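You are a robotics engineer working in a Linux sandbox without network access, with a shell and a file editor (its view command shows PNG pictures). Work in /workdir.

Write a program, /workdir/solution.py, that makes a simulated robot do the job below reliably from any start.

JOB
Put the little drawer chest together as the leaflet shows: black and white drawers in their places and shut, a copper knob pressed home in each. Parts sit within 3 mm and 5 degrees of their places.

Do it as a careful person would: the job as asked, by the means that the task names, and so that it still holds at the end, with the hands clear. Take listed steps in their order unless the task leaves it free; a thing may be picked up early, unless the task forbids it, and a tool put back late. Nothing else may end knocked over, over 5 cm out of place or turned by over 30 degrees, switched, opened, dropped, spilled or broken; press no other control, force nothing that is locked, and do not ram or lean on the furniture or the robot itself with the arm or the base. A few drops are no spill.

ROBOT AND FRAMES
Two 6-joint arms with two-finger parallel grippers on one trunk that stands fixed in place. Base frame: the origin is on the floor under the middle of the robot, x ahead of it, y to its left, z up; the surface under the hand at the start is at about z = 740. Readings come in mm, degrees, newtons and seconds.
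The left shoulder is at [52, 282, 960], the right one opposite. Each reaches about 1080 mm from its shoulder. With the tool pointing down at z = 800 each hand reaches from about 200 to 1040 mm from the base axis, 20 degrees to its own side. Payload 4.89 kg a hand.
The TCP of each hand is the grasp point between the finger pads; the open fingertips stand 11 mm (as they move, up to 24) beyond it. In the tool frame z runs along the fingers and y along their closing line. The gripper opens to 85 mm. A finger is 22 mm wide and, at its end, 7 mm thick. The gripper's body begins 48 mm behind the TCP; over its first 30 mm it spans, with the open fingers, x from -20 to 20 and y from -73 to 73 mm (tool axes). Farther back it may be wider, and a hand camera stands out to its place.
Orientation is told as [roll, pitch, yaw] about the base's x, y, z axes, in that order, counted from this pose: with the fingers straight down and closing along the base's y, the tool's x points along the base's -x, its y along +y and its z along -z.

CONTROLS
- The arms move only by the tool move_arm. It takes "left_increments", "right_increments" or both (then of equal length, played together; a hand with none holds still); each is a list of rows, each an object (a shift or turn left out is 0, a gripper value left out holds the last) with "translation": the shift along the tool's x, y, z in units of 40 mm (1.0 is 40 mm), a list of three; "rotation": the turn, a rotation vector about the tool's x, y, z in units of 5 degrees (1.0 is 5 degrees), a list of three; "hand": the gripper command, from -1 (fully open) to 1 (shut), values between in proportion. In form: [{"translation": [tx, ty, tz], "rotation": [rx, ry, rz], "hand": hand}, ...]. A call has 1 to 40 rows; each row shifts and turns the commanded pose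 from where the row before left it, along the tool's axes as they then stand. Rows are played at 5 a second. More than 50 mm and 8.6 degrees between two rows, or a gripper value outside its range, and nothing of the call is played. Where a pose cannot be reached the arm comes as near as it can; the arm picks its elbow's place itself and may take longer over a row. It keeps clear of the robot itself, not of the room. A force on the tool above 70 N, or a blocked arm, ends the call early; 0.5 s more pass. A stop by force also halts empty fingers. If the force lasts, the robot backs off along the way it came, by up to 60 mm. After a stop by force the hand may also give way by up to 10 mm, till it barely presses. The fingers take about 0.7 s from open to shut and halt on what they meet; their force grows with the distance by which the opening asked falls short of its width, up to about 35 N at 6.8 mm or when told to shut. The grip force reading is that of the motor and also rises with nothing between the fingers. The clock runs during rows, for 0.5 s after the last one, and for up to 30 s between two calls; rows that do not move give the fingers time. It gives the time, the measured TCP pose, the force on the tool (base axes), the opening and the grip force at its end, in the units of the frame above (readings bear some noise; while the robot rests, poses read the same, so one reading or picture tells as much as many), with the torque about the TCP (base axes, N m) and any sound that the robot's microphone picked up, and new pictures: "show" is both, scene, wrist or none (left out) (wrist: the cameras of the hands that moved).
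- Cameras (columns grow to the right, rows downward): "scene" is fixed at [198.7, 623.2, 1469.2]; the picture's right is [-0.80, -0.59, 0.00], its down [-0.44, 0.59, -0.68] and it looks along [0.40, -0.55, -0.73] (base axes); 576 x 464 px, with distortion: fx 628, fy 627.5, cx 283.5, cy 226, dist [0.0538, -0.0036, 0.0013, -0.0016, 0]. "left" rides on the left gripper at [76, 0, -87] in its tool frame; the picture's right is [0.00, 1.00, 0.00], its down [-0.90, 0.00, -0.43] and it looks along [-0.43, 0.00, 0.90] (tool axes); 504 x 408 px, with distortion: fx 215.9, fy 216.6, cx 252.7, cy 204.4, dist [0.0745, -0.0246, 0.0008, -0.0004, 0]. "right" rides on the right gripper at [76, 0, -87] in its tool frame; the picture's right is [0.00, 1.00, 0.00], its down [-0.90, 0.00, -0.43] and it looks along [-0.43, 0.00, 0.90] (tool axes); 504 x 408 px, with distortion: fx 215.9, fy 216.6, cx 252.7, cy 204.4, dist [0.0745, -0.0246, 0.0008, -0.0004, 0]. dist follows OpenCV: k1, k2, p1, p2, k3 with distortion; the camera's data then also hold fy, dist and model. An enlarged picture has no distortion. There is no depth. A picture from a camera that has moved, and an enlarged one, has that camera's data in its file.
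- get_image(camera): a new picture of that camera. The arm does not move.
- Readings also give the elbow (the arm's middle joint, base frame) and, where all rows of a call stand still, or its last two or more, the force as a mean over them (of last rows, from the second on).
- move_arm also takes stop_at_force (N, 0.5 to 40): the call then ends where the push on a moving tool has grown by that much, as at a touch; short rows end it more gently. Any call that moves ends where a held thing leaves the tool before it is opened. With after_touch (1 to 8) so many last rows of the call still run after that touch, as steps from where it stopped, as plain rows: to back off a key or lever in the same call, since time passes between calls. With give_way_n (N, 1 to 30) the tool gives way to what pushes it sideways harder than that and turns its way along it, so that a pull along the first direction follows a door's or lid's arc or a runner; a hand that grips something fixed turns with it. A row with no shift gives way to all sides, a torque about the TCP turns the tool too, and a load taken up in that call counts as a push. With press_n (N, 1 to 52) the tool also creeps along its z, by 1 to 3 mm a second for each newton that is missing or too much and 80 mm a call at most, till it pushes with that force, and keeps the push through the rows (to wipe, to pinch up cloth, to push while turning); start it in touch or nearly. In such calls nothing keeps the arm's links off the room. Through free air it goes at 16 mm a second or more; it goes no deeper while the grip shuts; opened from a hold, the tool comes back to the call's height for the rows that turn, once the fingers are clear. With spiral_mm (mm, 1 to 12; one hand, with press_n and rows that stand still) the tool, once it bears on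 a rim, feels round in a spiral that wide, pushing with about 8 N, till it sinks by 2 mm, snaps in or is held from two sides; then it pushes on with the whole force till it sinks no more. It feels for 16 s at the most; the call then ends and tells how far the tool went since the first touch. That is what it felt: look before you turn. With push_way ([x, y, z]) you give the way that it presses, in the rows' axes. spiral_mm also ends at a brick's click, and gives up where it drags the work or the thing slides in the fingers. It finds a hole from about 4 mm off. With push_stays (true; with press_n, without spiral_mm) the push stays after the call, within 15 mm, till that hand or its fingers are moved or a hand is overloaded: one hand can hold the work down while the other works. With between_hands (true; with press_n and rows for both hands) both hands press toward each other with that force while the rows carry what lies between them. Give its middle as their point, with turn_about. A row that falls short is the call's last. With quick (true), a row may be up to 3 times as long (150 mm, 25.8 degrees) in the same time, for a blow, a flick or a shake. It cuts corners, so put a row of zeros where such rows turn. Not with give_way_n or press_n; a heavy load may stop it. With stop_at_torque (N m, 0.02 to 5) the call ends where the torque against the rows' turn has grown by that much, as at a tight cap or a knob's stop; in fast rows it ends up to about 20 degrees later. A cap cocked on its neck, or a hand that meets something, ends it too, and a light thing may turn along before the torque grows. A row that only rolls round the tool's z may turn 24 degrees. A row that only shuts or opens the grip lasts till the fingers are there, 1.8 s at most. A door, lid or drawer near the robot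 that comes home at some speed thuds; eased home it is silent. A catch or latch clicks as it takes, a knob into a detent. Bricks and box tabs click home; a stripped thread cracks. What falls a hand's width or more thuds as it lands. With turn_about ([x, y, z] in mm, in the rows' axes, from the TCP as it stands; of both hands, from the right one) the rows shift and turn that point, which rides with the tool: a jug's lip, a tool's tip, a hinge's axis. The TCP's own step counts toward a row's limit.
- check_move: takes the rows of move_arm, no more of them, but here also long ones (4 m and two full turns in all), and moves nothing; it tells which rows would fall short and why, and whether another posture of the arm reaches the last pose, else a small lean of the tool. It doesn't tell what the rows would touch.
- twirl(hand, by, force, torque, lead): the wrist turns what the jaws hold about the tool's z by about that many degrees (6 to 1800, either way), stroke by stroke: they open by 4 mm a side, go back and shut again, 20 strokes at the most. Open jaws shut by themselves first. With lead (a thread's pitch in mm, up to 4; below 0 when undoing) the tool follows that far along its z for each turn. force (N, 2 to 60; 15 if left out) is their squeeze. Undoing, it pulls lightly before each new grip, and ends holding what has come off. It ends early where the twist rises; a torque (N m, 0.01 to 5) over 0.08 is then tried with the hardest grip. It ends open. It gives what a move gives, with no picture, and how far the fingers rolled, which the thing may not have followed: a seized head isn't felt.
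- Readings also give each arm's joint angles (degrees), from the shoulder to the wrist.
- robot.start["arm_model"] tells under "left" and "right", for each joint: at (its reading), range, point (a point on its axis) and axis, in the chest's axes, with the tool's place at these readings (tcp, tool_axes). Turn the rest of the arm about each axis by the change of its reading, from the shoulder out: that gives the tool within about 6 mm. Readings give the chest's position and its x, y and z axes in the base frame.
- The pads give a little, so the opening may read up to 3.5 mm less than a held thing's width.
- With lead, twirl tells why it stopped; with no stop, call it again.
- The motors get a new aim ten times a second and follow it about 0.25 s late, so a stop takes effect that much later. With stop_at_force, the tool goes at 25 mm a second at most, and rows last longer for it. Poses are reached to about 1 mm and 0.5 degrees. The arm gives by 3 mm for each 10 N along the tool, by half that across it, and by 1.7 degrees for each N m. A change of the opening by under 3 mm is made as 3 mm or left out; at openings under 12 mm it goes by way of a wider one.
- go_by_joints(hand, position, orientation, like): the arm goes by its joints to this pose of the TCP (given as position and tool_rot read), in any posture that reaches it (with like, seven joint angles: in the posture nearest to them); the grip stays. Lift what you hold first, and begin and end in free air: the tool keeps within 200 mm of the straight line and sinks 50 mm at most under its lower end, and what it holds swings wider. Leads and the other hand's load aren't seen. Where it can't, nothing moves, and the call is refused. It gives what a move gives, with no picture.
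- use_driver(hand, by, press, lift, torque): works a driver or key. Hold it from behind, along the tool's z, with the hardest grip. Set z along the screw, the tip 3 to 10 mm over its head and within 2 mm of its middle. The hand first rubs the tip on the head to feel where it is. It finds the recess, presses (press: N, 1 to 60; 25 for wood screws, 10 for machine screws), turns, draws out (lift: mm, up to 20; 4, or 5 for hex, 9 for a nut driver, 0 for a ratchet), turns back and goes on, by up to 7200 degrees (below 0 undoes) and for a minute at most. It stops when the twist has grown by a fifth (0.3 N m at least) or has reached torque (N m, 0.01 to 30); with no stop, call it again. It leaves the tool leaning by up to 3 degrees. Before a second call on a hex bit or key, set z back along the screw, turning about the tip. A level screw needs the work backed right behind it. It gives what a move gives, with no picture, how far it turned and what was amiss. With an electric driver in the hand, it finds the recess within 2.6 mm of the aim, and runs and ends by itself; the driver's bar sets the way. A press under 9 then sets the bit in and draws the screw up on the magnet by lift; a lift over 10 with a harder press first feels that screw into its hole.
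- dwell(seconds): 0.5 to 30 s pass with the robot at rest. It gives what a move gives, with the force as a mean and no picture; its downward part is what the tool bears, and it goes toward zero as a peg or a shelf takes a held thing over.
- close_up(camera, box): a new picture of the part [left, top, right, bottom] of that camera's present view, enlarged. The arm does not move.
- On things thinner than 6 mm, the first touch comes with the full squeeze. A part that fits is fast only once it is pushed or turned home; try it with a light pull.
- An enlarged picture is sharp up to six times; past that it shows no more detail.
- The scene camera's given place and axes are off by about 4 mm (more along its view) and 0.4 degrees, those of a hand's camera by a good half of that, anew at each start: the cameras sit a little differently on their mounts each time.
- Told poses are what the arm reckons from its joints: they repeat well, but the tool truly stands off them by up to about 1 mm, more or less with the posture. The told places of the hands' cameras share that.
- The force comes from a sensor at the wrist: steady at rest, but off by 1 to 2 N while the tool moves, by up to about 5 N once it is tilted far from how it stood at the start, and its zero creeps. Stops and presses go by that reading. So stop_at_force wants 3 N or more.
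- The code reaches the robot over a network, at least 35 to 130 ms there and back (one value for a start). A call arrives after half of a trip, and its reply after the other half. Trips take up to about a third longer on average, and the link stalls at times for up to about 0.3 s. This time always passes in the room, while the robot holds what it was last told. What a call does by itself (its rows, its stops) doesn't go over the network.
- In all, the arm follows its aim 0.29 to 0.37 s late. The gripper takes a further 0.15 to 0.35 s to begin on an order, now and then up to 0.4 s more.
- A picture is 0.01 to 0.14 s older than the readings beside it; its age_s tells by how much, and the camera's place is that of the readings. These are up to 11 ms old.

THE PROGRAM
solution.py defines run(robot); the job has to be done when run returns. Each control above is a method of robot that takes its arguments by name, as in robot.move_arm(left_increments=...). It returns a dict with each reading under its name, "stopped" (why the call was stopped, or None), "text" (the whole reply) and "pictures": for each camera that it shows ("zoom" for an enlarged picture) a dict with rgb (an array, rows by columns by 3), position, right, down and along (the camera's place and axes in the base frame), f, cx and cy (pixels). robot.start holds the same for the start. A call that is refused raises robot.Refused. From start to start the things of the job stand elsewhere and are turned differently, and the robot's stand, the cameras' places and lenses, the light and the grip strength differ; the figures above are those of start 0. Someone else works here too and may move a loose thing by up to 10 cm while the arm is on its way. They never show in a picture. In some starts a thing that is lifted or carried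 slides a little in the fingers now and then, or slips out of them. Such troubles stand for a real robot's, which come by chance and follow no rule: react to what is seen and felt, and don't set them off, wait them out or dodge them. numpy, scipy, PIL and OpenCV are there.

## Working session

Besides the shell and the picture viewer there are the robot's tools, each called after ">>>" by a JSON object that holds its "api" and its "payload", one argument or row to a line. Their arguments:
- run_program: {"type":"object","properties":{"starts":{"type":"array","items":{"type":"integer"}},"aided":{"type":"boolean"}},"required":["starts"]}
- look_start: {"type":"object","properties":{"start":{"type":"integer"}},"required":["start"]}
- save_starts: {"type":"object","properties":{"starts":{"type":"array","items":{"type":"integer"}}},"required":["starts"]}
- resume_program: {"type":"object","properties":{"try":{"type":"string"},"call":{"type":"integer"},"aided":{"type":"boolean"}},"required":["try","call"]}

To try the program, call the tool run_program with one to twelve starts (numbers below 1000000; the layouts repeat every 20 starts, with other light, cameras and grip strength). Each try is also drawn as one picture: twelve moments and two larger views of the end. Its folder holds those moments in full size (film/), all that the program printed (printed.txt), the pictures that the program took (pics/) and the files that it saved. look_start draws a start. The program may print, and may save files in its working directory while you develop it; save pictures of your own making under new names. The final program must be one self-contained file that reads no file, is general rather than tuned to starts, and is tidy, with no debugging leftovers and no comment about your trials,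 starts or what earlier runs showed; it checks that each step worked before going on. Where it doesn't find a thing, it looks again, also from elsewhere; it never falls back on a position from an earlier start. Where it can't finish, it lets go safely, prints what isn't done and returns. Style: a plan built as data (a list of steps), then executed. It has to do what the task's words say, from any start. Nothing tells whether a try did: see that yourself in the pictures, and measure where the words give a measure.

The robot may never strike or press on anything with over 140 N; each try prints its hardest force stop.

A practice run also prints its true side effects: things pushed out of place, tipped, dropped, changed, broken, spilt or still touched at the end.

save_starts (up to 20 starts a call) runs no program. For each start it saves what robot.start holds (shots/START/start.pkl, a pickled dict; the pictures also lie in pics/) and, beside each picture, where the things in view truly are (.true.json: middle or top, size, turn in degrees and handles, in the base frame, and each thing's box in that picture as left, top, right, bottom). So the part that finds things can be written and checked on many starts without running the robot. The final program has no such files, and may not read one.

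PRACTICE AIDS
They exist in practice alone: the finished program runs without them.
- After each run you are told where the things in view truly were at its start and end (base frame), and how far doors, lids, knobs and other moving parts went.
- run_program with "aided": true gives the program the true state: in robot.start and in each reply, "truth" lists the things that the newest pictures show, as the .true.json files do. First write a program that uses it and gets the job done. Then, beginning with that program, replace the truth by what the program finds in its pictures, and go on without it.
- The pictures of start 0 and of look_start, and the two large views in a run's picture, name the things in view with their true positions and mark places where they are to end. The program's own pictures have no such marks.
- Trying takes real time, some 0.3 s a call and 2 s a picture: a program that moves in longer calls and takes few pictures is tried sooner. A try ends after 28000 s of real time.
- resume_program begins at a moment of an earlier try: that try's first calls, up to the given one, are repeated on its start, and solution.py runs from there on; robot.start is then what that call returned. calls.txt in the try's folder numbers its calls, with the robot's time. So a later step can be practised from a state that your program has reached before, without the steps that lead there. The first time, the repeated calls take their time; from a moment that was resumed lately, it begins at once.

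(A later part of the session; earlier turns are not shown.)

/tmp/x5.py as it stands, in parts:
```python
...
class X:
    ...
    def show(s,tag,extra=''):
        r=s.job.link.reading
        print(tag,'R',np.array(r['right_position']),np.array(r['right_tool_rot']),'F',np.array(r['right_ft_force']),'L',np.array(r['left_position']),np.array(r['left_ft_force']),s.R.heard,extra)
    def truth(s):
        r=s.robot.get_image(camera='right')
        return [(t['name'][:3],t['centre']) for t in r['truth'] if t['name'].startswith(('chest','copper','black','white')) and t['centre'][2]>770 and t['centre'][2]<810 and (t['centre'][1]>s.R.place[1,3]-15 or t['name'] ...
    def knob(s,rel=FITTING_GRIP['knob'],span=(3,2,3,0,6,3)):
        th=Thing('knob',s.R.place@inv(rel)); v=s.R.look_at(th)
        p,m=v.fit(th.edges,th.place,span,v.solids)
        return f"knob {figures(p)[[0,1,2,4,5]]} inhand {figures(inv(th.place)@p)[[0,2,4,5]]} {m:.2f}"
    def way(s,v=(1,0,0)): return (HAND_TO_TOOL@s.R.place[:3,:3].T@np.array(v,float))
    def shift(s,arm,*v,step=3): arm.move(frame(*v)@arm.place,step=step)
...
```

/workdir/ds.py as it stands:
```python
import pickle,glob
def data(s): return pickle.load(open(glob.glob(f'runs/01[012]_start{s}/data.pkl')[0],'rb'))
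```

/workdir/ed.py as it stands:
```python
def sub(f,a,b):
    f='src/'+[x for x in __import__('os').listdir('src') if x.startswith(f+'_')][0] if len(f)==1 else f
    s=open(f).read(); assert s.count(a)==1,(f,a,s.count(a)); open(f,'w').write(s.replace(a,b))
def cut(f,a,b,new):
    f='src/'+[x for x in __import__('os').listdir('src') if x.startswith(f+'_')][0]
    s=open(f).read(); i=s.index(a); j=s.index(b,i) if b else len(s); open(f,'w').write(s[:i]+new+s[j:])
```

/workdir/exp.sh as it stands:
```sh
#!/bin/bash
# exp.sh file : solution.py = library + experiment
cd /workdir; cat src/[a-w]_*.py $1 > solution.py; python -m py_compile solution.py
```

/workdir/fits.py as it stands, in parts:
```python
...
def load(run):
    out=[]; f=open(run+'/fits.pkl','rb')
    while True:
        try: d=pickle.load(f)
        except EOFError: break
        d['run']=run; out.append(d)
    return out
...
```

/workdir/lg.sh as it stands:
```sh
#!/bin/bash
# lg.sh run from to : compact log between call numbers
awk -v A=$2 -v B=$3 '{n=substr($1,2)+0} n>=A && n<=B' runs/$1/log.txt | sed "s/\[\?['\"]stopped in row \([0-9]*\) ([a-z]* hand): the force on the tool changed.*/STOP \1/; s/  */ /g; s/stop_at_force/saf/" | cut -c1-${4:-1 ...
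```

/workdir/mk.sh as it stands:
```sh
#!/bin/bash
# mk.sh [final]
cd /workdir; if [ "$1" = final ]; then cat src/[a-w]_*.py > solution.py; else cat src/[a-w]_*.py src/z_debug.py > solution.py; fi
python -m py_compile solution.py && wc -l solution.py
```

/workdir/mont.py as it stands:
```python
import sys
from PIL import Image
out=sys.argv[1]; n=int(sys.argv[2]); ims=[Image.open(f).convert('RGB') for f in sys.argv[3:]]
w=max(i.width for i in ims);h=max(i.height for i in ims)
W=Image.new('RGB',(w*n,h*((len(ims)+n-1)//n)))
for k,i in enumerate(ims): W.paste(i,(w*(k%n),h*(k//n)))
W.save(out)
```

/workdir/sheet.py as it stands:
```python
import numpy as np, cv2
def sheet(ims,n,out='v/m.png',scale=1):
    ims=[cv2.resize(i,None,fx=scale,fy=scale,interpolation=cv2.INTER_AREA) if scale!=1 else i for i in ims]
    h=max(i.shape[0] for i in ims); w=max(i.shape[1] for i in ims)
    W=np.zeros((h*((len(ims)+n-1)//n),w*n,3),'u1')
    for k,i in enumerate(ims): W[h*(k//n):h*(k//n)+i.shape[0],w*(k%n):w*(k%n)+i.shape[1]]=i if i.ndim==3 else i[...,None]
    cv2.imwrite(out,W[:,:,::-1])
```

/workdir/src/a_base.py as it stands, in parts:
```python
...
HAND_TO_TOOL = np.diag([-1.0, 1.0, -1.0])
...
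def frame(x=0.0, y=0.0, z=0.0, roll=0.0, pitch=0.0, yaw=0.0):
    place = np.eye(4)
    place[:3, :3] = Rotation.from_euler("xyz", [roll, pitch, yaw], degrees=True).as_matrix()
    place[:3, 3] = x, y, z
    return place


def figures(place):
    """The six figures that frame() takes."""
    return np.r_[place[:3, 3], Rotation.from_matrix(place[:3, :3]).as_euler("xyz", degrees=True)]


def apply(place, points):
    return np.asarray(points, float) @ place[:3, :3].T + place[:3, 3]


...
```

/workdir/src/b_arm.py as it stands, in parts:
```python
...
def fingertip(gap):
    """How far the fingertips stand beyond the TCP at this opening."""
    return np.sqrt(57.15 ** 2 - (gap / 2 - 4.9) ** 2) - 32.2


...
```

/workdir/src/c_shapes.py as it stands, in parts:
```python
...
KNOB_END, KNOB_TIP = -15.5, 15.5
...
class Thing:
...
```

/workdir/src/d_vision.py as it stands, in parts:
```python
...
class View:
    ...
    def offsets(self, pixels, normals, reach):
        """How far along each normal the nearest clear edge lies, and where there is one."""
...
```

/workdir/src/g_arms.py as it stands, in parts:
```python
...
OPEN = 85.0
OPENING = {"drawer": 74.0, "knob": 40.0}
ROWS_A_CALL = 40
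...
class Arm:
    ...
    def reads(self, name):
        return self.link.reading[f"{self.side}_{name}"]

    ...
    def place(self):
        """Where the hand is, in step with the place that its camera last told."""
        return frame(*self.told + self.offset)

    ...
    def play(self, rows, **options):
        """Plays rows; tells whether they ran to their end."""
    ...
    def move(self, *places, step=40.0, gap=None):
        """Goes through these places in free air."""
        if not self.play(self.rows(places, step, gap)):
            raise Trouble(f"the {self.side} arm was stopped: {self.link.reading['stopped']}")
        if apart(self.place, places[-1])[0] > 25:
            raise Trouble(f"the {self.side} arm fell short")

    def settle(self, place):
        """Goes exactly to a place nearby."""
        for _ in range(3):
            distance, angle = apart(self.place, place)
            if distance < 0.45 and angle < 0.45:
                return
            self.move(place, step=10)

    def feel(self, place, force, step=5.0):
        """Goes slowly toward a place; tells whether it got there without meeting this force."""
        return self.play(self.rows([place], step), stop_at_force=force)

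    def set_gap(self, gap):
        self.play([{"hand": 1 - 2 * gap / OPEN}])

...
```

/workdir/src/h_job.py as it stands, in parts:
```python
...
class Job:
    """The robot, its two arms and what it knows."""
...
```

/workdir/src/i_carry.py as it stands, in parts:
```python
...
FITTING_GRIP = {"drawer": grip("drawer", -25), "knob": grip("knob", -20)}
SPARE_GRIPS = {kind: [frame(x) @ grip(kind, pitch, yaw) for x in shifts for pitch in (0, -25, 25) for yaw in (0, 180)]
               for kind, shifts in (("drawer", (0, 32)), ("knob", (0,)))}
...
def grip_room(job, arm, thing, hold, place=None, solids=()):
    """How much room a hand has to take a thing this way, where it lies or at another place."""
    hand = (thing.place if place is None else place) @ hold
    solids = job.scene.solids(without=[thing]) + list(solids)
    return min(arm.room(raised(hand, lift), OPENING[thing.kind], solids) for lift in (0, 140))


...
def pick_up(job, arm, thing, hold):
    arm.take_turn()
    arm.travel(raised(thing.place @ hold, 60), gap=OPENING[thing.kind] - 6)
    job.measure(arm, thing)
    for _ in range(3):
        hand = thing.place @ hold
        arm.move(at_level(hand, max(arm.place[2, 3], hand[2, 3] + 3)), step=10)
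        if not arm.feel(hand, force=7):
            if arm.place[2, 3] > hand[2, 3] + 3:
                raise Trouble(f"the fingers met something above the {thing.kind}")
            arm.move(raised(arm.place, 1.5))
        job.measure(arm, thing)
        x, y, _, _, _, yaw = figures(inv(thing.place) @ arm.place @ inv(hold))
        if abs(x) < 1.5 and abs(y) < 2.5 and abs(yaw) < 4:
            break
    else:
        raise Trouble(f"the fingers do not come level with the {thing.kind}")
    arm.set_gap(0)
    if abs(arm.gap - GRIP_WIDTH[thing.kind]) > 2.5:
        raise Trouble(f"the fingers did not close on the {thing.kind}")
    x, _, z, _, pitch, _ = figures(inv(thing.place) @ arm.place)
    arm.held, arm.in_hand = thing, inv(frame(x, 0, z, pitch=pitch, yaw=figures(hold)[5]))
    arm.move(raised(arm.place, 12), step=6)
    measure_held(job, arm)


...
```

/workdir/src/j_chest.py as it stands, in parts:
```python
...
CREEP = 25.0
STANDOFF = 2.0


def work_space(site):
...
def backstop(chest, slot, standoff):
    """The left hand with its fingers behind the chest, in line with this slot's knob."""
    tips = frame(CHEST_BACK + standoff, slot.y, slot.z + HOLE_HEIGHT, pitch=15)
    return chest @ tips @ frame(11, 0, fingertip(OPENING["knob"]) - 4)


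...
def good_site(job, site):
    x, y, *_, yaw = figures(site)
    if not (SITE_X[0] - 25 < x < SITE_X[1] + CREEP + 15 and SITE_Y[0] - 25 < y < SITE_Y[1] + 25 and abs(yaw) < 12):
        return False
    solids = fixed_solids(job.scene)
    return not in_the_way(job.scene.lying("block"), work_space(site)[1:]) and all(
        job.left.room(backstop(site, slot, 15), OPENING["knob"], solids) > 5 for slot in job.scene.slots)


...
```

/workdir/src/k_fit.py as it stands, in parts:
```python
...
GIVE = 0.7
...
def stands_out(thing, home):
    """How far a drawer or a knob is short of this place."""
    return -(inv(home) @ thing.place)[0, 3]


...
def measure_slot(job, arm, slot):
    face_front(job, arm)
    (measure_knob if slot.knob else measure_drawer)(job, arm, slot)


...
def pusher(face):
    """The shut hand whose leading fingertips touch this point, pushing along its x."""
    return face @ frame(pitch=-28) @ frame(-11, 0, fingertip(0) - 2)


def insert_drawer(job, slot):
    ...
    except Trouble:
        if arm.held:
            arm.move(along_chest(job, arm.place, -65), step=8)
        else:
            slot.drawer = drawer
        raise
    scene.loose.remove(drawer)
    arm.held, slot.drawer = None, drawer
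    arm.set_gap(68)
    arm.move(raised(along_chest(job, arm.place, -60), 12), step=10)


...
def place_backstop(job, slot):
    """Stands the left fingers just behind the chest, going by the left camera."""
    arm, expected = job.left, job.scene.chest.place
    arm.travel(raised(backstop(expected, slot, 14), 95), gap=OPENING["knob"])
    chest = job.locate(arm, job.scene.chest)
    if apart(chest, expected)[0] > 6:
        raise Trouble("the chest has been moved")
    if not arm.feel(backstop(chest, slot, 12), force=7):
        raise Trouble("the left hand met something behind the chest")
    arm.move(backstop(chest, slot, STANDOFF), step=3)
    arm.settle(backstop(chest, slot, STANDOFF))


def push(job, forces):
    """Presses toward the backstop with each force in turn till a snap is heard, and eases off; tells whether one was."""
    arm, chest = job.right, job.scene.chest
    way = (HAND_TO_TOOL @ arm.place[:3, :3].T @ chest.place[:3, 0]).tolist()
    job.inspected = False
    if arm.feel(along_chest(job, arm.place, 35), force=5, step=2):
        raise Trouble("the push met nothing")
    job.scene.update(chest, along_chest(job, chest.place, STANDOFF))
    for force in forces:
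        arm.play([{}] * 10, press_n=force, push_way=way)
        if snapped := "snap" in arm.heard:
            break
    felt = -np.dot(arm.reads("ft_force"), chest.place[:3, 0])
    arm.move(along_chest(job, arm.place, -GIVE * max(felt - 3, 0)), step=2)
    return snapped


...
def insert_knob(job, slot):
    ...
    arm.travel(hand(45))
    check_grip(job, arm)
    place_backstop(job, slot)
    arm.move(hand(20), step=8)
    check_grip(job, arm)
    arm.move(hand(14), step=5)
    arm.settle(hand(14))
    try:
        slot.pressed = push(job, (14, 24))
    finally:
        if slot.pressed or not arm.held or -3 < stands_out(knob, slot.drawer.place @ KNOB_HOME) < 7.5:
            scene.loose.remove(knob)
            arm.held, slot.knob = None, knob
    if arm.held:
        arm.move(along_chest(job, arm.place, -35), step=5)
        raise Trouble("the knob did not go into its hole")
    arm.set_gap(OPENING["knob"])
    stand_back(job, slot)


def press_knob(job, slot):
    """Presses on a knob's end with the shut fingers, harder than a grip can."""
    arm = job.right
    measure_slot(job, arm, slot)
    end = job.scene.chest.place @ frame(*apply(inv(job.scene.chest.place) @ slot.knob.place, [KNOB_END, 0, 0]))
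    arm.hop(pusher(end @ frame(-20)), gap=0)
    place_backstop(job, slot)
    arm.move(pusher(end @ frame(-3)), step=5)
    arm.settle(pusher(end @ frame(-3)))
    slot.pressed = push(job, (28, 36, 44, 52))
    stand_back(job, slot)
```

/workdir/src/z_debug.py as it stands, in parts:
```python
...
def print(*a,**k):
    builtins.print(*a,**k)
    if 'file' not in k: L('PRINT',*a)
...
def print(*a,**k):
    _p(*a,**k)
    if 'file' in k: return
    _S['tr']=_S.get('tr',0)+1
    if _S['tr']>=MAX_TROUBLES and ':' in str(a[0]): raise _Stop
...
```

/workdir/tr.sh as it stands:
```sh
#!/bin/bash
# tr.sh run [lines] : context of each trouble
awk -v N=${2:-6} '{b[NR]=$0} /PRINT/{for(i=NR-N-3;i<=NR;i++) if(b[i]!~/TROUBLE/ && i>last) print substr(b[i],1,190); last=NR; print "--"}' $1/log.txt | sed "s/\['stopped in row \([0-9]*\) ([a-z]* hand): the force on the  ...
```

```bash
cd /workdir && for s in 8 11 12 13 14; do echo == $s; ./tr.sh runs/031_start$s 3 | cut -c1-150 | grep -v "^--" | head -9; done; grep -n "stop_at_force': 5" runs/031_start11/log.txt | cut -c1-110 | sed -n '8,10p'; awk '{print $2}' runs/031_start5/offsets.txt | sort | uniq -c; python - <<'EOF'
import re,glob,numpy as np
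for f in sorted(glob.glob('/workdir/runs/031*/offsets.txt')):
    O=np.array([eval(l[l.rindex('['):]) for l in open(f)]); O[:,5]=(O[:,5]+180)%360-180
    print(f[-22:-12],np.abs(O).max(0).round(1),np.abs(O).mean(0).round(2))
EOF
```

```text
== 8
[147] insert_drawer top left t 304.7
[151] fit chest 0.83 [527.8 90. 739.9 0. 0. -1.2] d [-0.8 0.6 -0.1 0. -0.1] err [-0.2 1. -0.1]
[151] pick_up right drawer[630. -70.] [-21.4 0. 32.1 0. -25. 0. ] t 315.2
[155] fit drawer 0.04 [633.7 -70.1 740.9 0. -0. -2.2] d [ 3.7 -0. 0.9 -0. -2.3] err [-5.3 84.9 0.9]
[155] PRINT put in the top left drawer: the drawer is not where it was expected
[503] fit knob 0.83 [780.3 129.2 749.9 0. -0. 1.1] d [ 1. -0.1 -0.1 -0. 0.2] err [-0.7 0.2 -0.1]
[505] mv r {'stop_at_force': 7} [765. 128.8 769.1] [ -0.2 -20.1 1.2] F [-0.1 0. 0.2] T [ 0. -3. -2.] gap 34.4 []
[506] fit knob 0.89 [780.8 129.2 749.8 0. 0. 1.2] d [ 0.5 -0.1 -0.2 0. 0.1] err [-0.2 0.2 -0.2]
[509] fit knob HELD 0.69 [780.5 129.3 762. -0.1 0.3 0.9] d [ 0.1 0.1 -0.1 0.3 -0.2] err [-0.5 0.3 0. ]
== 11
[228] pick_up right knob[379. 90.] [-16. 0. 18.7 0. -20. 0. ] t 403.8
[232] fit knob 0.83 [379.7 87.8 749.1 -0. -0. -0.5] d [ 0.5 -2. -0.9 -0. -0.1] err [ 0.7 -0.2 -0.9]
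[234] mv r {'stop_at_force': 7} [364. 88.2 768.9] [ 0. -19.8 -0.5] F [-1.4 -0.7 0.2] T [ 8. -20. 4.] gap 33.6 []
[235] fit knob 0.09 [385.7 94.9 751.3 0. 0. 4.1] d [6. 7.2 1.3 0. 4.6] err [-81.3 47.9 1.3]
[235] PRINT put in the bottom left knob: the knob is not where it was expected
[933] mv r {'press_n': 52} [597.1 42. 835.8] [ 0. -25.3 -1.8] F [-50. 2.4 1. ] T [ 0. 79. 0.] gap 0.0 []
[942] fit chest 0.82 [675.8 67.8 739.5 -0. -0. -2.2] d [ 0.7 0.7 -0.5 -0. 0.2] err [-0.2 -1.2 -0.5]
[943] fit knob 0.79 [612.6 39.4 825.2 -0. -5.2 -2.5] d err [-0.4 -0.6 -0.8]
[943] state [(-0.3, 0.0, 1), (-0.6, -0.0, 1), (-0.7, 0.0, 1), (0.6, 4.0, 0)]
== 12
[36] fit chest 0.85 [ 604.7 81.2 739.2 0. -0. -118.6] d [-1.9 -0.2 -0.8 -0. 0.2] err [ 0.7 2.2 -0.8]
[37] fit chest 0.87 [604.6 80.9 739.4 -0. 0. 61.4] d [-0.2 -0. -0.6 0. -0.1] err [ 0.6 1.9 -0.6]
[37] guide_chest [600. 70. 740. 0. 0. 0.] t 73.3
[39] fit chest 0.86 [604.3 80.3 739.4 -0. 0. 61.3] d [-0.7 -0.1 -0.6 0. -0.1] err [ 0.3 1.3 -0.6]
[41] fit chest 0.07 [598. 64.8 739.1 -0. -0. 64. ] d [-16.6 -1.9 -0.9 -0. 2.7] err [ 58. -28.2 -0.9]
[41] PRINT stand the chest facing the robot: the chest is not where it was expected
[519] fit chest 0.88 [561.2 91.8 740.6 0. -0. 1.7] d [ 0.6 -0.4 0.6 -0. 0.3] err [-0.8 0.8 0.6]
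[520] fit knob 0.81 [502.6 121.5 781.4 -0. 0.3 2.1] d err [-0.4 0.5 0.4]
[521] fit knob 0.76 [504.5 59.2 781.2 0. -0.3 1.4] d [ 7.9 0.1 -0.4 -0.3 -0.3] err [-0.5 0.2 0.2]
== 13
[93] insert_drawer bottom right t 166.0
[97] fit chest 0.85 [622.7 90.5 740.4 0. -0. -0.4] d [ 0.7 1.1 0.4 -0. 0.1] err [0.7 0.5 0.4]
[97] pick_up left drawer[554. 269.] [-21.4 0. 32.1 0. -25. 0. ] t 181.8
[101] fit drawer 0.10 [551.2 268.3 740.3 -0. -0. 5.9] d [-2.9 -0.3 0.3 -0. -1. ] err [-29.8 -56.7 0.3]
[101] PRINT put in the bottom right drawer: the drawer is not where it was expected
[699] mv r {'press_n': 36} [569.7 120.2 835.5] [ -0.3 -26.1 2.2] F [-34.9 -2.4 0.9] T [-1. 34. -3.] gap 0.0 []
[700] mv r {'press_n': 44} [574.5 120.5 832.6] [ -0.3 -25.6 2.3] F [-41.9 -2. 0.6] T [ 6. 42. -3.] gap 0.0 []
[701] mv r {'press_n': 52} [578.5 120.9 831.8] [ -0.4 -25.2 2.4] F [-50.9 -3.1 0.2] T [14. 53. -1.] gap 0.0 []
[710] fit chest 0.87 [656.8 89. 740.9 -0. 0. 1.9] d [ 1.1 -0.2 0.9 0. 0.3] err [-0.2 -0. 0.9]
== 14
[111] insert_drawer bottom right t 212.1
[114] fit chest 0.82 [643.5 110. 740. -0. 0. -0.3] d [-0.1 0.1 -0. 0. 0.1] err [ 0.5 -0. -0. ]
[114] pick_up right drawer[546. -5.] [-21.4 0. 32.1 0. -25. 0. ] t 215.2
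[118] fit drawer 0.03 [552.7 -3. 741.6 -0. 0. -1. ] d [ 7. 2. 1.6 0. -2.9] err [83.7 61. 1.6]
[118] PRINT put in the bottom right drawer: the drawer is not where it was expected
[508] fit chest 0.85 [659.9 109.9 740. -0. 0. 0.1] d [ 0. 0.2 -0. 0. -0. ] err [-0.1 -0.1 -0. ]
[509] fit knob 0.77 [601.9 140.4 780.9 -0. 0.2 0.3] d [ 7.5 -0.4 -0.1 0.2 0.2] err [-0.1 0.4 -0.1]
[510] fit knob 0.77 [602.3 78.1 780.6 -0. -0.2 -0.3] d [ 7.8 -0.7 -0.3 -0.2 -0.4] err [-0.7 0.1 -0.4]
[511] fit knob 0.79 [602.6 140.1 826.7 -0. -0.4 -0.5] d [ 8.2 -0.7 -0.3 -0.4 -0.6] err [ 0.6 0.1 -0.3]
298:[606]    mv r {'stop_at_force': 5} [553.1  39.8 838.6] [  0.1 -27.8  -1.8] F [-1.5 -0.1  0. ] T [  2. -14.
312:[637]    mv r {'stop_at_force': 5} [555.9  39.7 839.2] [  0.  -28.   -1.7] F [-1.1 -0.6  0. ] T [  9. -16.
326:[671]    mv r {'stop_at_force': 5} [558.3  39.5 840.4] [  0.  -27.6  -2.2] F [-1.6 -0.7 -0.1] T [ 13. -16.
     68 left
     88 right
31_start11 [0.7 1.8 1.  0.4 0.2 0.1] [0.24 0.32 0.46 0.05 0.04 0.04]
31_start12 [1.1 2.5 0.7 0.2 0.2 0.1] [0.25 0.25 0.19 0.04 0.03 0.03]
31_start13 [1.5 0.8 0.6 0.1 0.1 0.1] [0.34 0.31 0.17 0.04 0.04 0.03]
31_start14 [1.3 1.3 0.5 0.2 0.2 0.1] [0.23 0.25 0.16 0.06 0.04 0.03]
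31_start15 [2.1 1.3 0.7 0.3 0.2 0.1] [0.39 0.26 0.23 0.04 0.03 0.03]
031_start5 [2.  1.2 0.6 0.1 0.2 0.1] [0.35 0.24 0.16 0.05 0.04 0.02]
031_start7 [1.8 1.3 0.9 0.1 0.1 0.1] [0.23 0.19 0.24 0.03 0.02 0.03]
031_start8 [1.4 1.4 0.6 0.1 0.1 0.1] [0.38 0.24 0.17 0.06 0.03 0.04]
```

```bash
cd /workdir && ./lg.sh 031_start13 660 770 | cut -c1-170 | grep -v "fit chest\|mv l"; python mont.py v/m.png 3 runs/031_start13/f0710_chest.jpg runs/031_start13/f0711_knob.jpg $(ls runs/031_start13/f09*_chest.jpg | tail -1); grep -n "stop_at_force': 5" runs/031_start11/log.txt | cut -c1-110 | sed -n '6,8p'
```

```text
[669] mv r {'saf': 5} [554.7 118.2 838.8] [ -0.1 -28.4 1.7] F [-2.7 -0.8 0.8] T [ -1. -25. -2.] gap 0.0 STOP 6
[670] mv r {'press_n': 28} [563. 119.2 837.9] [ 0.1 -27. 1.7] F [-25.2 -0.6 1.3] T [-4. 10. -3.] gap 0.0 []
[671] mv r {'press_n': 36} [567. 120.2 836.7] [ 0. -26.4 1.8] F [-34.2 -1.7 0.9] T [-6. 27. -4.] gap 0.0 []
[672] mv r {'press_n': 44} [571.1 120.4 835.5] [ 0. -25.9 1.9] F [-42.1 -2.3 1.4] T [ 7. 47. 2.] gap 0.0 []
[673] mv r {'press_n': 52} [575. 121.2 833.9] [ -0.1 -25.4 2. ] F [-50.2 -2.1 0.2] T [-2. 58. -6.] gap 0.0 []
[683] fit knob 0.76 [589.9 118.1 825.6 -0. -7.8 1.5] d err [-0.1 0.1 0.6]
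[683] state [(-0.2, 0.0, 1), (-0.9, 0.0, 1), (1.8, 4.0, 0), (-0.7, None, 0)]
[683] press_knob top left t 1292.0
[687] fit knob 0.75 [589.7 118.2 825.5 -0. -7.8 1.5] d err [-0.3 0.2 0.5]
[689] place_backstop top left t 1299.0
[697] mv r {'saf': 5} [556.7 117.7 836.9] [ 0.2 -27.8 1.3] F [-1.9 -1.2 0.8] T [ 8. -20. 1.] gap 0.0 STOP 6
[698] mv r {'press_n': 28} [566.2 119.2 836.3] [ -0.2 -26.6 2.1] F [-25.6 -1.6 0.7] T [ 2. 24. -3.] gap 0.0 []
[699] mv r {'press_n': 36} [569.7 120.2 835.5] [ -0.3 -26.1 2.2] F [-34.9 -2.4 0.9] T [-1. 34. -3.] gap 0.0 []
[700] mv r {'press_n': 44} [574.5 120.5 832.6] [ -0.3 -25.6 2.3] F [-41.9 -2. 0.6] T [ 6. 42. -3.] gap 0.0 []
[701] mv r {'press_n': 52} [578.5 120.9 831.8] [ -0.4 -25.2 2.4] F [-50.9 -3.1 0.2] T [14. 53. -1.] gap 0.0 []
[711] fit knob 0.10 [599.2 119. 828.2 -0. -0.5 1.4] d err [ 2.2 1. 47.2]
[711] TROUBLE in press_knob the knob is not where it was expected
[711] PRINT press the top left knob home: the knob is not where it was expected
[711] lift_hands t 1349.6
[714] survey t 1360.3
[717] fit knob 0.79 [432.8 182.8 749.7 0. -0. 166.4] d err [ 0.8 1.8 -0.3]
[718] fit knob 0.46 [612.2 36.4 750.5 0. 0. 1.8] d err [ 12.2 -19.6 -30.5]
[724] fit knob 0.18 [ 701.4 -181.9 750. -0. 0. -61.2] d err [-52.6 -29.9 0. ]
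[725] fit knob 0.74 [ 754.2 -149.6 749.6 0. -0. -88. ] d err [ 0.2 2.4 -0.4]
[728] fit block 0.90 [ 690.6 -148.3 737.9 -0. -0. 89.9] d 
[737] scene [('knob', '', [433.0, 183.0, 166.0]), ('knob', '', [754.0, -150.0, -88.0]), ('block', '', [691.0, -148.0, 90.0]), ('chest', '', [657.0, 91.0, 2.0]), ('drawer'
[737] find_front t 1406.3
[740] insert_knob top left t 1417.6
[745] fit drawer 0.88 [651.2 119.9 807.1 0. -0. 2.3] d err [ 0.2 -0.2 1.1]
[745] pick_up right knob[433. 183.] [-16. 0. 18.7 0. -20. 0. ] t 1433.4
[749] fit knob 0.90 [430.8 180.8 750. 0. 0. 165.8] d [ 1.4 2.5 0. 0. -0.6] err [-1.2 -0.2 0. ]
[751] mv r {'saf': 7} [448. 177.2 768.9] [ 0.1 -20.1 165.9] F [-1.8 -0.2 -1.7] T [ 2. -18. -3.] gap 33.6 []
[752] fit knob 0.89 [430.6 180.7 750.6 0. 0. 166. ] d [0.2 0.1 0.6 0. 0.2] err [-1.4 -0.3 0.6]
[755] fit knob HELD 0.79 [430.7 181.1 761.6 0.2 0.5 165.9] d [ 0.1 0.1 -0.4 0.5 0.4] err [-1.3 0.1 0.6]
[757] fit knob HELD 0.76 [553.4 115.7 829.3 0.4 -0.1 3.1] d [-0.5 -0. 0.3 0. 0.2] err [ 0.4 -0.3 1.3]
[757] place_backstop top left t 1460.8
[768] fit knob HELD 0.74 [578.4 116.3 828.8 -0. 0. 2.3] d [-0.1 -0. 0.1 0. -0.3] err [-0.6 -0.7 0.8]
271:[546]    mv r {'stop_at_force': 5} [564.1  38.9 845.6] [  0.1 -20.1  -1.2] F [-1.3 -0.2 -0.4] T [  3. -17.
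284:[577]    mv r {'stop_at_force': 5} [550.7  39.3 841.5] [  0.2 -28.   -2. ] F [-1.3 -0.4  0. ] T [  7. -15.
298:[606]    mv r {'stop_at_force': 5} [553.1  39.8 838.6] [  0.1 -27.8  -1.8] F [-1.5 -0.1  0. ] T [  2. -14.
```

View /workdir/v/m.png

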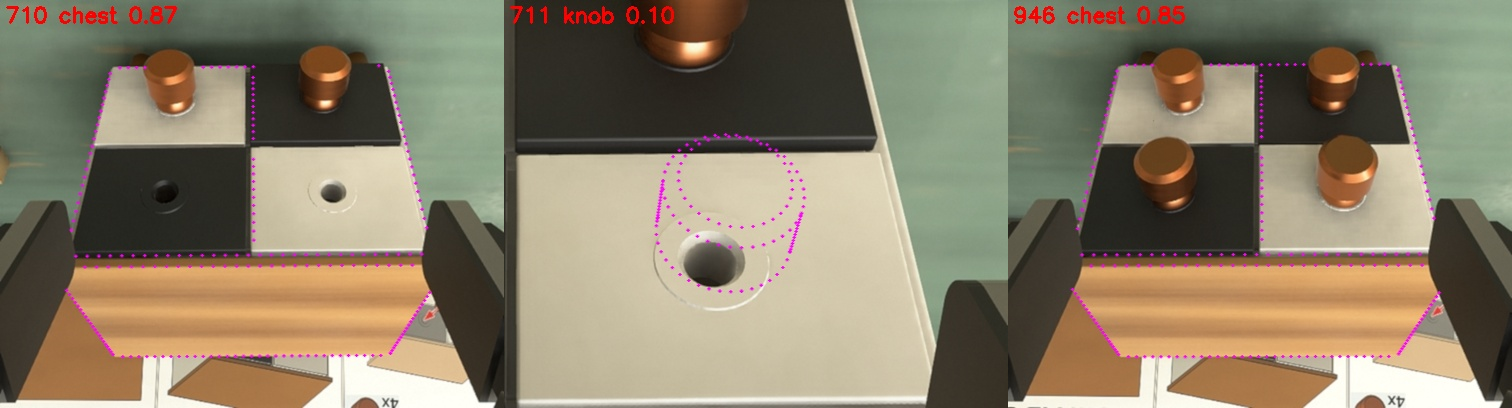

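```bash
cd /workdir && sed -i "s/t\['centre'\]\[2\]>770 and t\['centre'\]\[2\]<810 and (t\['centre'\]\[1\]>s.R.place\[1,3\]-15 or/t['centre'][2]>770 and (abs(t['centre'][1]-s.R.place[1,3])<15 and abs(t['centre'][2]+15-s.R.place[2,3])<20 or/" /tmp/head.py; cat > /tmp/x5b.py <<'EOF'
def run(robot):
    x=X(robot); x.show('start'); print(x.truth())
    x.shift(x.R,-5,0,0); P=frame(0,0,6.4)@x.R.place; x.R.move(P); x.R.settle(P)
    x.R.feel(frame(20)@x.R.place,force=5,step=2); x.show('touch')
    for f in (20,28,36,44,52):
        x.R.play([{}]*10,press_n=f,push_way=x.way((np.cos(.09),0,np.sin(.09))).tolist()); x.show(f,str(x.R.reads('wrist_torque')))
        if 'snap' in x.R.heard: break
    x.shift(x.R,-GIVE*(f-3),0,0,step=2); x.shift(x.R,-35,0,0,step=8); print(x.truth())
EOF
cat /tmp/head.py /tmp/x5b.py > /tmp/x5.py; ./exp.sh /tmp/x5.py
```

```text
(no output)
```

>>> {"api": "resume_program", "payload": {
  "try": "031_start11",
  "call": 606,
  "aided": true
}}

```text
start 11: the program ran to its end; ended at 1188 s after 13 calls; force stops 0; side effects: dc case is still touched; picture: runs/032_start11/film.png
truly, at the start (base frame, mm): chest frame middle [618.0, 79.0, 798.0], turned 127.0 degrees; black mini drawer middle [565.0, 371.0, 762.0], turned -123.0 degrees; white mini drawer middle [475.0, 238.0, 762.0], turned -98.0 degrees; white mini drawer middle [557.0, -68.0, 762.0], turned -90.0 degrees; black mini drawer middle [432.0, -111.0, 762.0], turned -92.0 degrees; copper knob middle [461.0, 78.0, 750.0], turned -153.0 degrees; copper knob middle [787.0, -251.0, 750.0], turned -37.0 degrees; copper knob middle [745.0, 1.0, 750.0], turned 47.0 degrees; copper knob middle [692.0, 204.0, 750.0], turned -134.0 degrees; knob block middle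 [690.0, -150.0, 748.0], turned -90.0 degrees
truly, at the end (base frame, mm): chest frame middle [652.0, 68.0, 798.0], turned -91.0 degrees; black mini drawer middle [646.0, 37.0, 828.0], turned -91.0 degrees; white mini drawer middle [647.0, 98.0, 828.0], turned -91.0 degrees; white mini drawer middle [645.0, 37.0, 782.0], turned -92.0 degrees; black mini drawer middle [647.0, 99.0, 782.0], turned -92.0 degrees; copper knob middle [594.0, 101.0, 781.0], turned 89.0 degrees; copper knob middle [593.0, 39.0, 781.0], turned 96.0 degrees; copper knob middle [593.0, 39.0, 827.0], turned -91.0 degrees; copper knob middle [595.0, 100.0, 827.0], turned 89.0 degrees; drawer chest leaflet middle [889.0, 90.0, 873.0], turned -90.0 degrees; knob block middle [690.0, -150.0, 748.0], turned -90.0 degrees
start R [552.9  39.8 838.8] [  0.1 -27.8  -1.8] F [-1.5 -0.1  0. ] L [715.3  35.8 842.7] [ 1.2  0.2 -0.8]  
[('che', [651.0, 68.0, 798.0]), ('bla', [646.0, 38.0, 828.0]), ('cop', [589.0, 39.0, 826.0])]
touch R [553.   39.5 844.7] [  0.1 -27.9  -1.8] F [-1.2 -0.1  0.1] L [715.8  35.7 843. ] [ 0.8  0.5 -0.5]  
20 R [559.2  41.2 845.6] [ -0.1 -27.4  -1.9] F [-19.7  -0.5   2.3] L [720.6  36.6 843.4] [15.7 -0.2 -2.9]  [0.03, -0.03, -0.02]
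28 R [562.8  41.3 846.5] [ -0.1 -27.1  -1.8] F [-26.4   0.8   3.4] L [723.   36.5 844.1] [23.4 -0.5 -4.2]  [0.01, 0.21, -0.02]
36 R [569.4  41.7 847. ] [ -0.2 -26.7  -1.7] F [-33.8  -0.8   2.4] L [725.5  37.5 844.7] [31.7  0.6 -4.2] heard: snap [0.04, 0.32, -0.01]
[('che', [652.0, 68.0, 798.0]), ('bla', [646.0, 37.0, 828.0]), ('cop', [593.0, 39.0, 827.0])]
```

```bash
cd /workdir && python - <<'EOF'
from ed import *
sub('k','frame(-11, 0, fingertip(0) - 2)','frame(-11, 0, fingertip(0))')
sub('k','''def push(job, forces):
    """Presses toward the backstop with each force in turn till a snap is heard, and eases off; tells whether one was."""
    arm, chest = job.right, job.scene.chest
    way = (HAND_TO_TOOL @ arm.place[:3, :3].T @ chest.place[:3, 0]).tolist()
''','''def push(job, forces, rise=0.0):
    """Presses toward the backstop with each force in turn till a snap is heard; tells whether one was.

    The push may rise by some degrees, to make up for the hand's sagging under the load.
    """
    arm, chest = job.right, job.scene.chest
    way = (HAND_TO_TOOL @ (inv(arm.place) @ chest.place @ frame(pitch=-rise))[:3, 0]).tolist()
''')
sub('k','push(job, (14, 24))','push(job, (14, 23, 29))')
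sub('k','or -3 < stands_out(knob','or -8 < stands_out(knob')
sub('k','''    """Presses on a knob's end with the shut fingers, harder than a grip can."""
    arm = job.right
    measure_slot(job, arm, slot)
    end = job.scene.chest.place @ frame(*apply(inv(job.scene.chest.place) @ slot.knob.place, [KNOB_END, 0, 0]))
''','''    """Presses on a knob's end with the shut fingers, harder than a grip can; off its middle to right a tilt."""
    arm, chest = job.right, job.scene.chest
    measure_slot(job, arm, slot)
    x, y, z, _, tilt, _ = figures(inv(chest.place) @ slot.knob.place @ frame(KNOB_END))
    end = chest.place @ frame(x, y, z + np.clip(0.7 - 0.9 * tilt, -4, 5))
''')
sub('k','push(job, (28, 36, 44, 52))','push(job, (20, 30, 38, 45, 52), rise=5)')
sub('g','OPENING = {"drawer": 74.0, "knob": 40.0}','OPENING = {"drawer": 67.0, "knob": 29.0}')
sub('i','gap=OPENING[thing.kind] - 6)','gap=OPENING[thing.kind])')
sub('j','STANDOFF = 2.0\n','STANDOFF = 2.0\nBACKSTOP_GAP = 40.0\n')
sub('j','fingertip(OPENING["knob"]) - 4','fingertip(BACKSTOP_GAP) - 4')
sub('j','backstop(site, slot, 15), OPENING["knob"], solids','backstop(site, slot, 15), BACKSTOP_GAP, solids')
sub('k','14), 95), gap=OPENING["knob"])','14), 95), gap=BACKSTOP_GAP)')
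sub('k','    arm.set_gap(68)\n','    arm.set_gap(OPENING["drawer"])\n')
sub('k','''    arm.set_gap(OPENING["knob"])
    stand_back''','''    arm.set_gap(BACKSTOP_GAP)
    stand_back''')
EOF
grep -n "scene" runs/031_start7/log.txt | tail -1 | cut -c1-600; grep -n "OPENING" src/*.py | cut -c1-170
```

```text
261:[504]   scene [('block', '', [790.0, -51.0, -90.0]), ('knob', '', [840.0, -92.0, 75.0]), ('chest', '', [657.0, 169.0, -0.0]), ('drawer', 'black', [652.0, 200.0, -0.0]), ('knob', '', [599.0, 200.0, 0.0]), ('drawer', 'white', [651.0, 138.0, -0.0]), ('knob', '', [598.0, 139.0, -1.0]), ('drawer', 'white', [652.0, 200.0, -0.0]), ('knob', '', [599.0, 201.0, -1.0]), ('drawer', 'black', [651.0, 139.0, -1.0])] [[[894.0, 0.0], [900.0, 427.0]], [[899.0, -768.0], [892.0, -452.0]]]
src/g_arms.py:4:OPENING = {"drawer": 67.0, "knob": 29.0}
src/g_arms.py:167:        self.set_gap(OPENING[kind])
src/i_carry.py:20:    hand = hand_spheres(OPENING[thing.kind])
src/i_carry.py:28:    return min(arm.room(raised(hand, lift), OPENING[thing.kind], solids) for lift in (0, 140))
src/i_carry.py:39:    arm.travel(raised(thing.place @ hold, 60), gap=OPENING[thing.kind])
src/k_fit.py:118:    arm.set_gap(OPENING["drawer"])
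```

```bash
cd /workdir && cat > t11.py <<'EOF'
from dev import *
import pickle
class R: 
    start=pickle.load(open('shots/7/start.pkl','rb'))
job=Job(R); sc=job.scene
sc.chest.place=frame(657,169,740); sc.chest_seen=True
k=Thing('knob',frame(840,-92,750,yaw=75)); sc.loose=[Thing('block',frame(790,-51,740,yaw=-90)),k]
sc.leaflets=[np.array([[894.,0,740],[900,427,740]]),np.array([[899.,-768,740],[892,-452,740]])]
for arm in job.arms.values():
    print(arm.side,[round(grip_room(job,arm,k,h),1) for h in [FITTING_GRIP['knob']]+SPARE_GRIPS['knob']])
for x in range(826,850,3):
    k.place=frame(x,-92,750,yaw=90); print(x,[round(grip_room(job,job.right,k,h),1) for h in [FITTING_GRIP['knob']]+SPARE_GRIPS['knob']])
EOF
python t11.py
```

```text
left [-inf, -inf, -inf, -inf, -inf, -inf, -inf]
right [np.float64(2.9), np.float64(2.6), np.float64(2.6), np.float64(2.6), -inf, -inf, np.float64(2.6)]
826 [np.float64(-5.5), np.float64(-5.5), np.float64(-5.5), np.float64(-5.5), np.float64(-5.5), np.float64(-5.5), np.float64(-5.5)]
829 [np.float64(-2.5), np.float64(-2.5), np.float64(-2.5), np.float64(-2.5), np.float64(-2.5), np.float64(-2.5), np.float64(-2.5)]
832 [np.float64(0.5), np.float64(0.5), np.float64(0.5), np.float64(0.5), np.float64(0.5), np.float64(0.5), np.float64(0.5)]
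835 [np.float64(2.6), np.float64(1.5), np.float64(1.5), np.float64(2.5), -inf, -inf, np.float64(2.5)]
838 [np.float64(3.7), np.float64(2.7), np.float64(2.7), np.float64(3.6), -inf, -inf, np.float64(3.6)]
841 [np.float64(5.6), np.float64(4.8), np.float64(4.8), np.float64(5.5), -inf, -inf, np.float64(5.5)]
844 [np.float64(7.9), np.float64(7.2), np.float64(7.2), np.float64(7.8), -inf, -inf, np.float64(7.8)]
847 [np.float64(10.4), np.float64(9.9), np.float64(9.9), np.float64(10.4), -inf, -inf, np.float64(10.4)]
```

```bash
cd /workdir; ./mk.sh
```

```text
1599 solution.py
```

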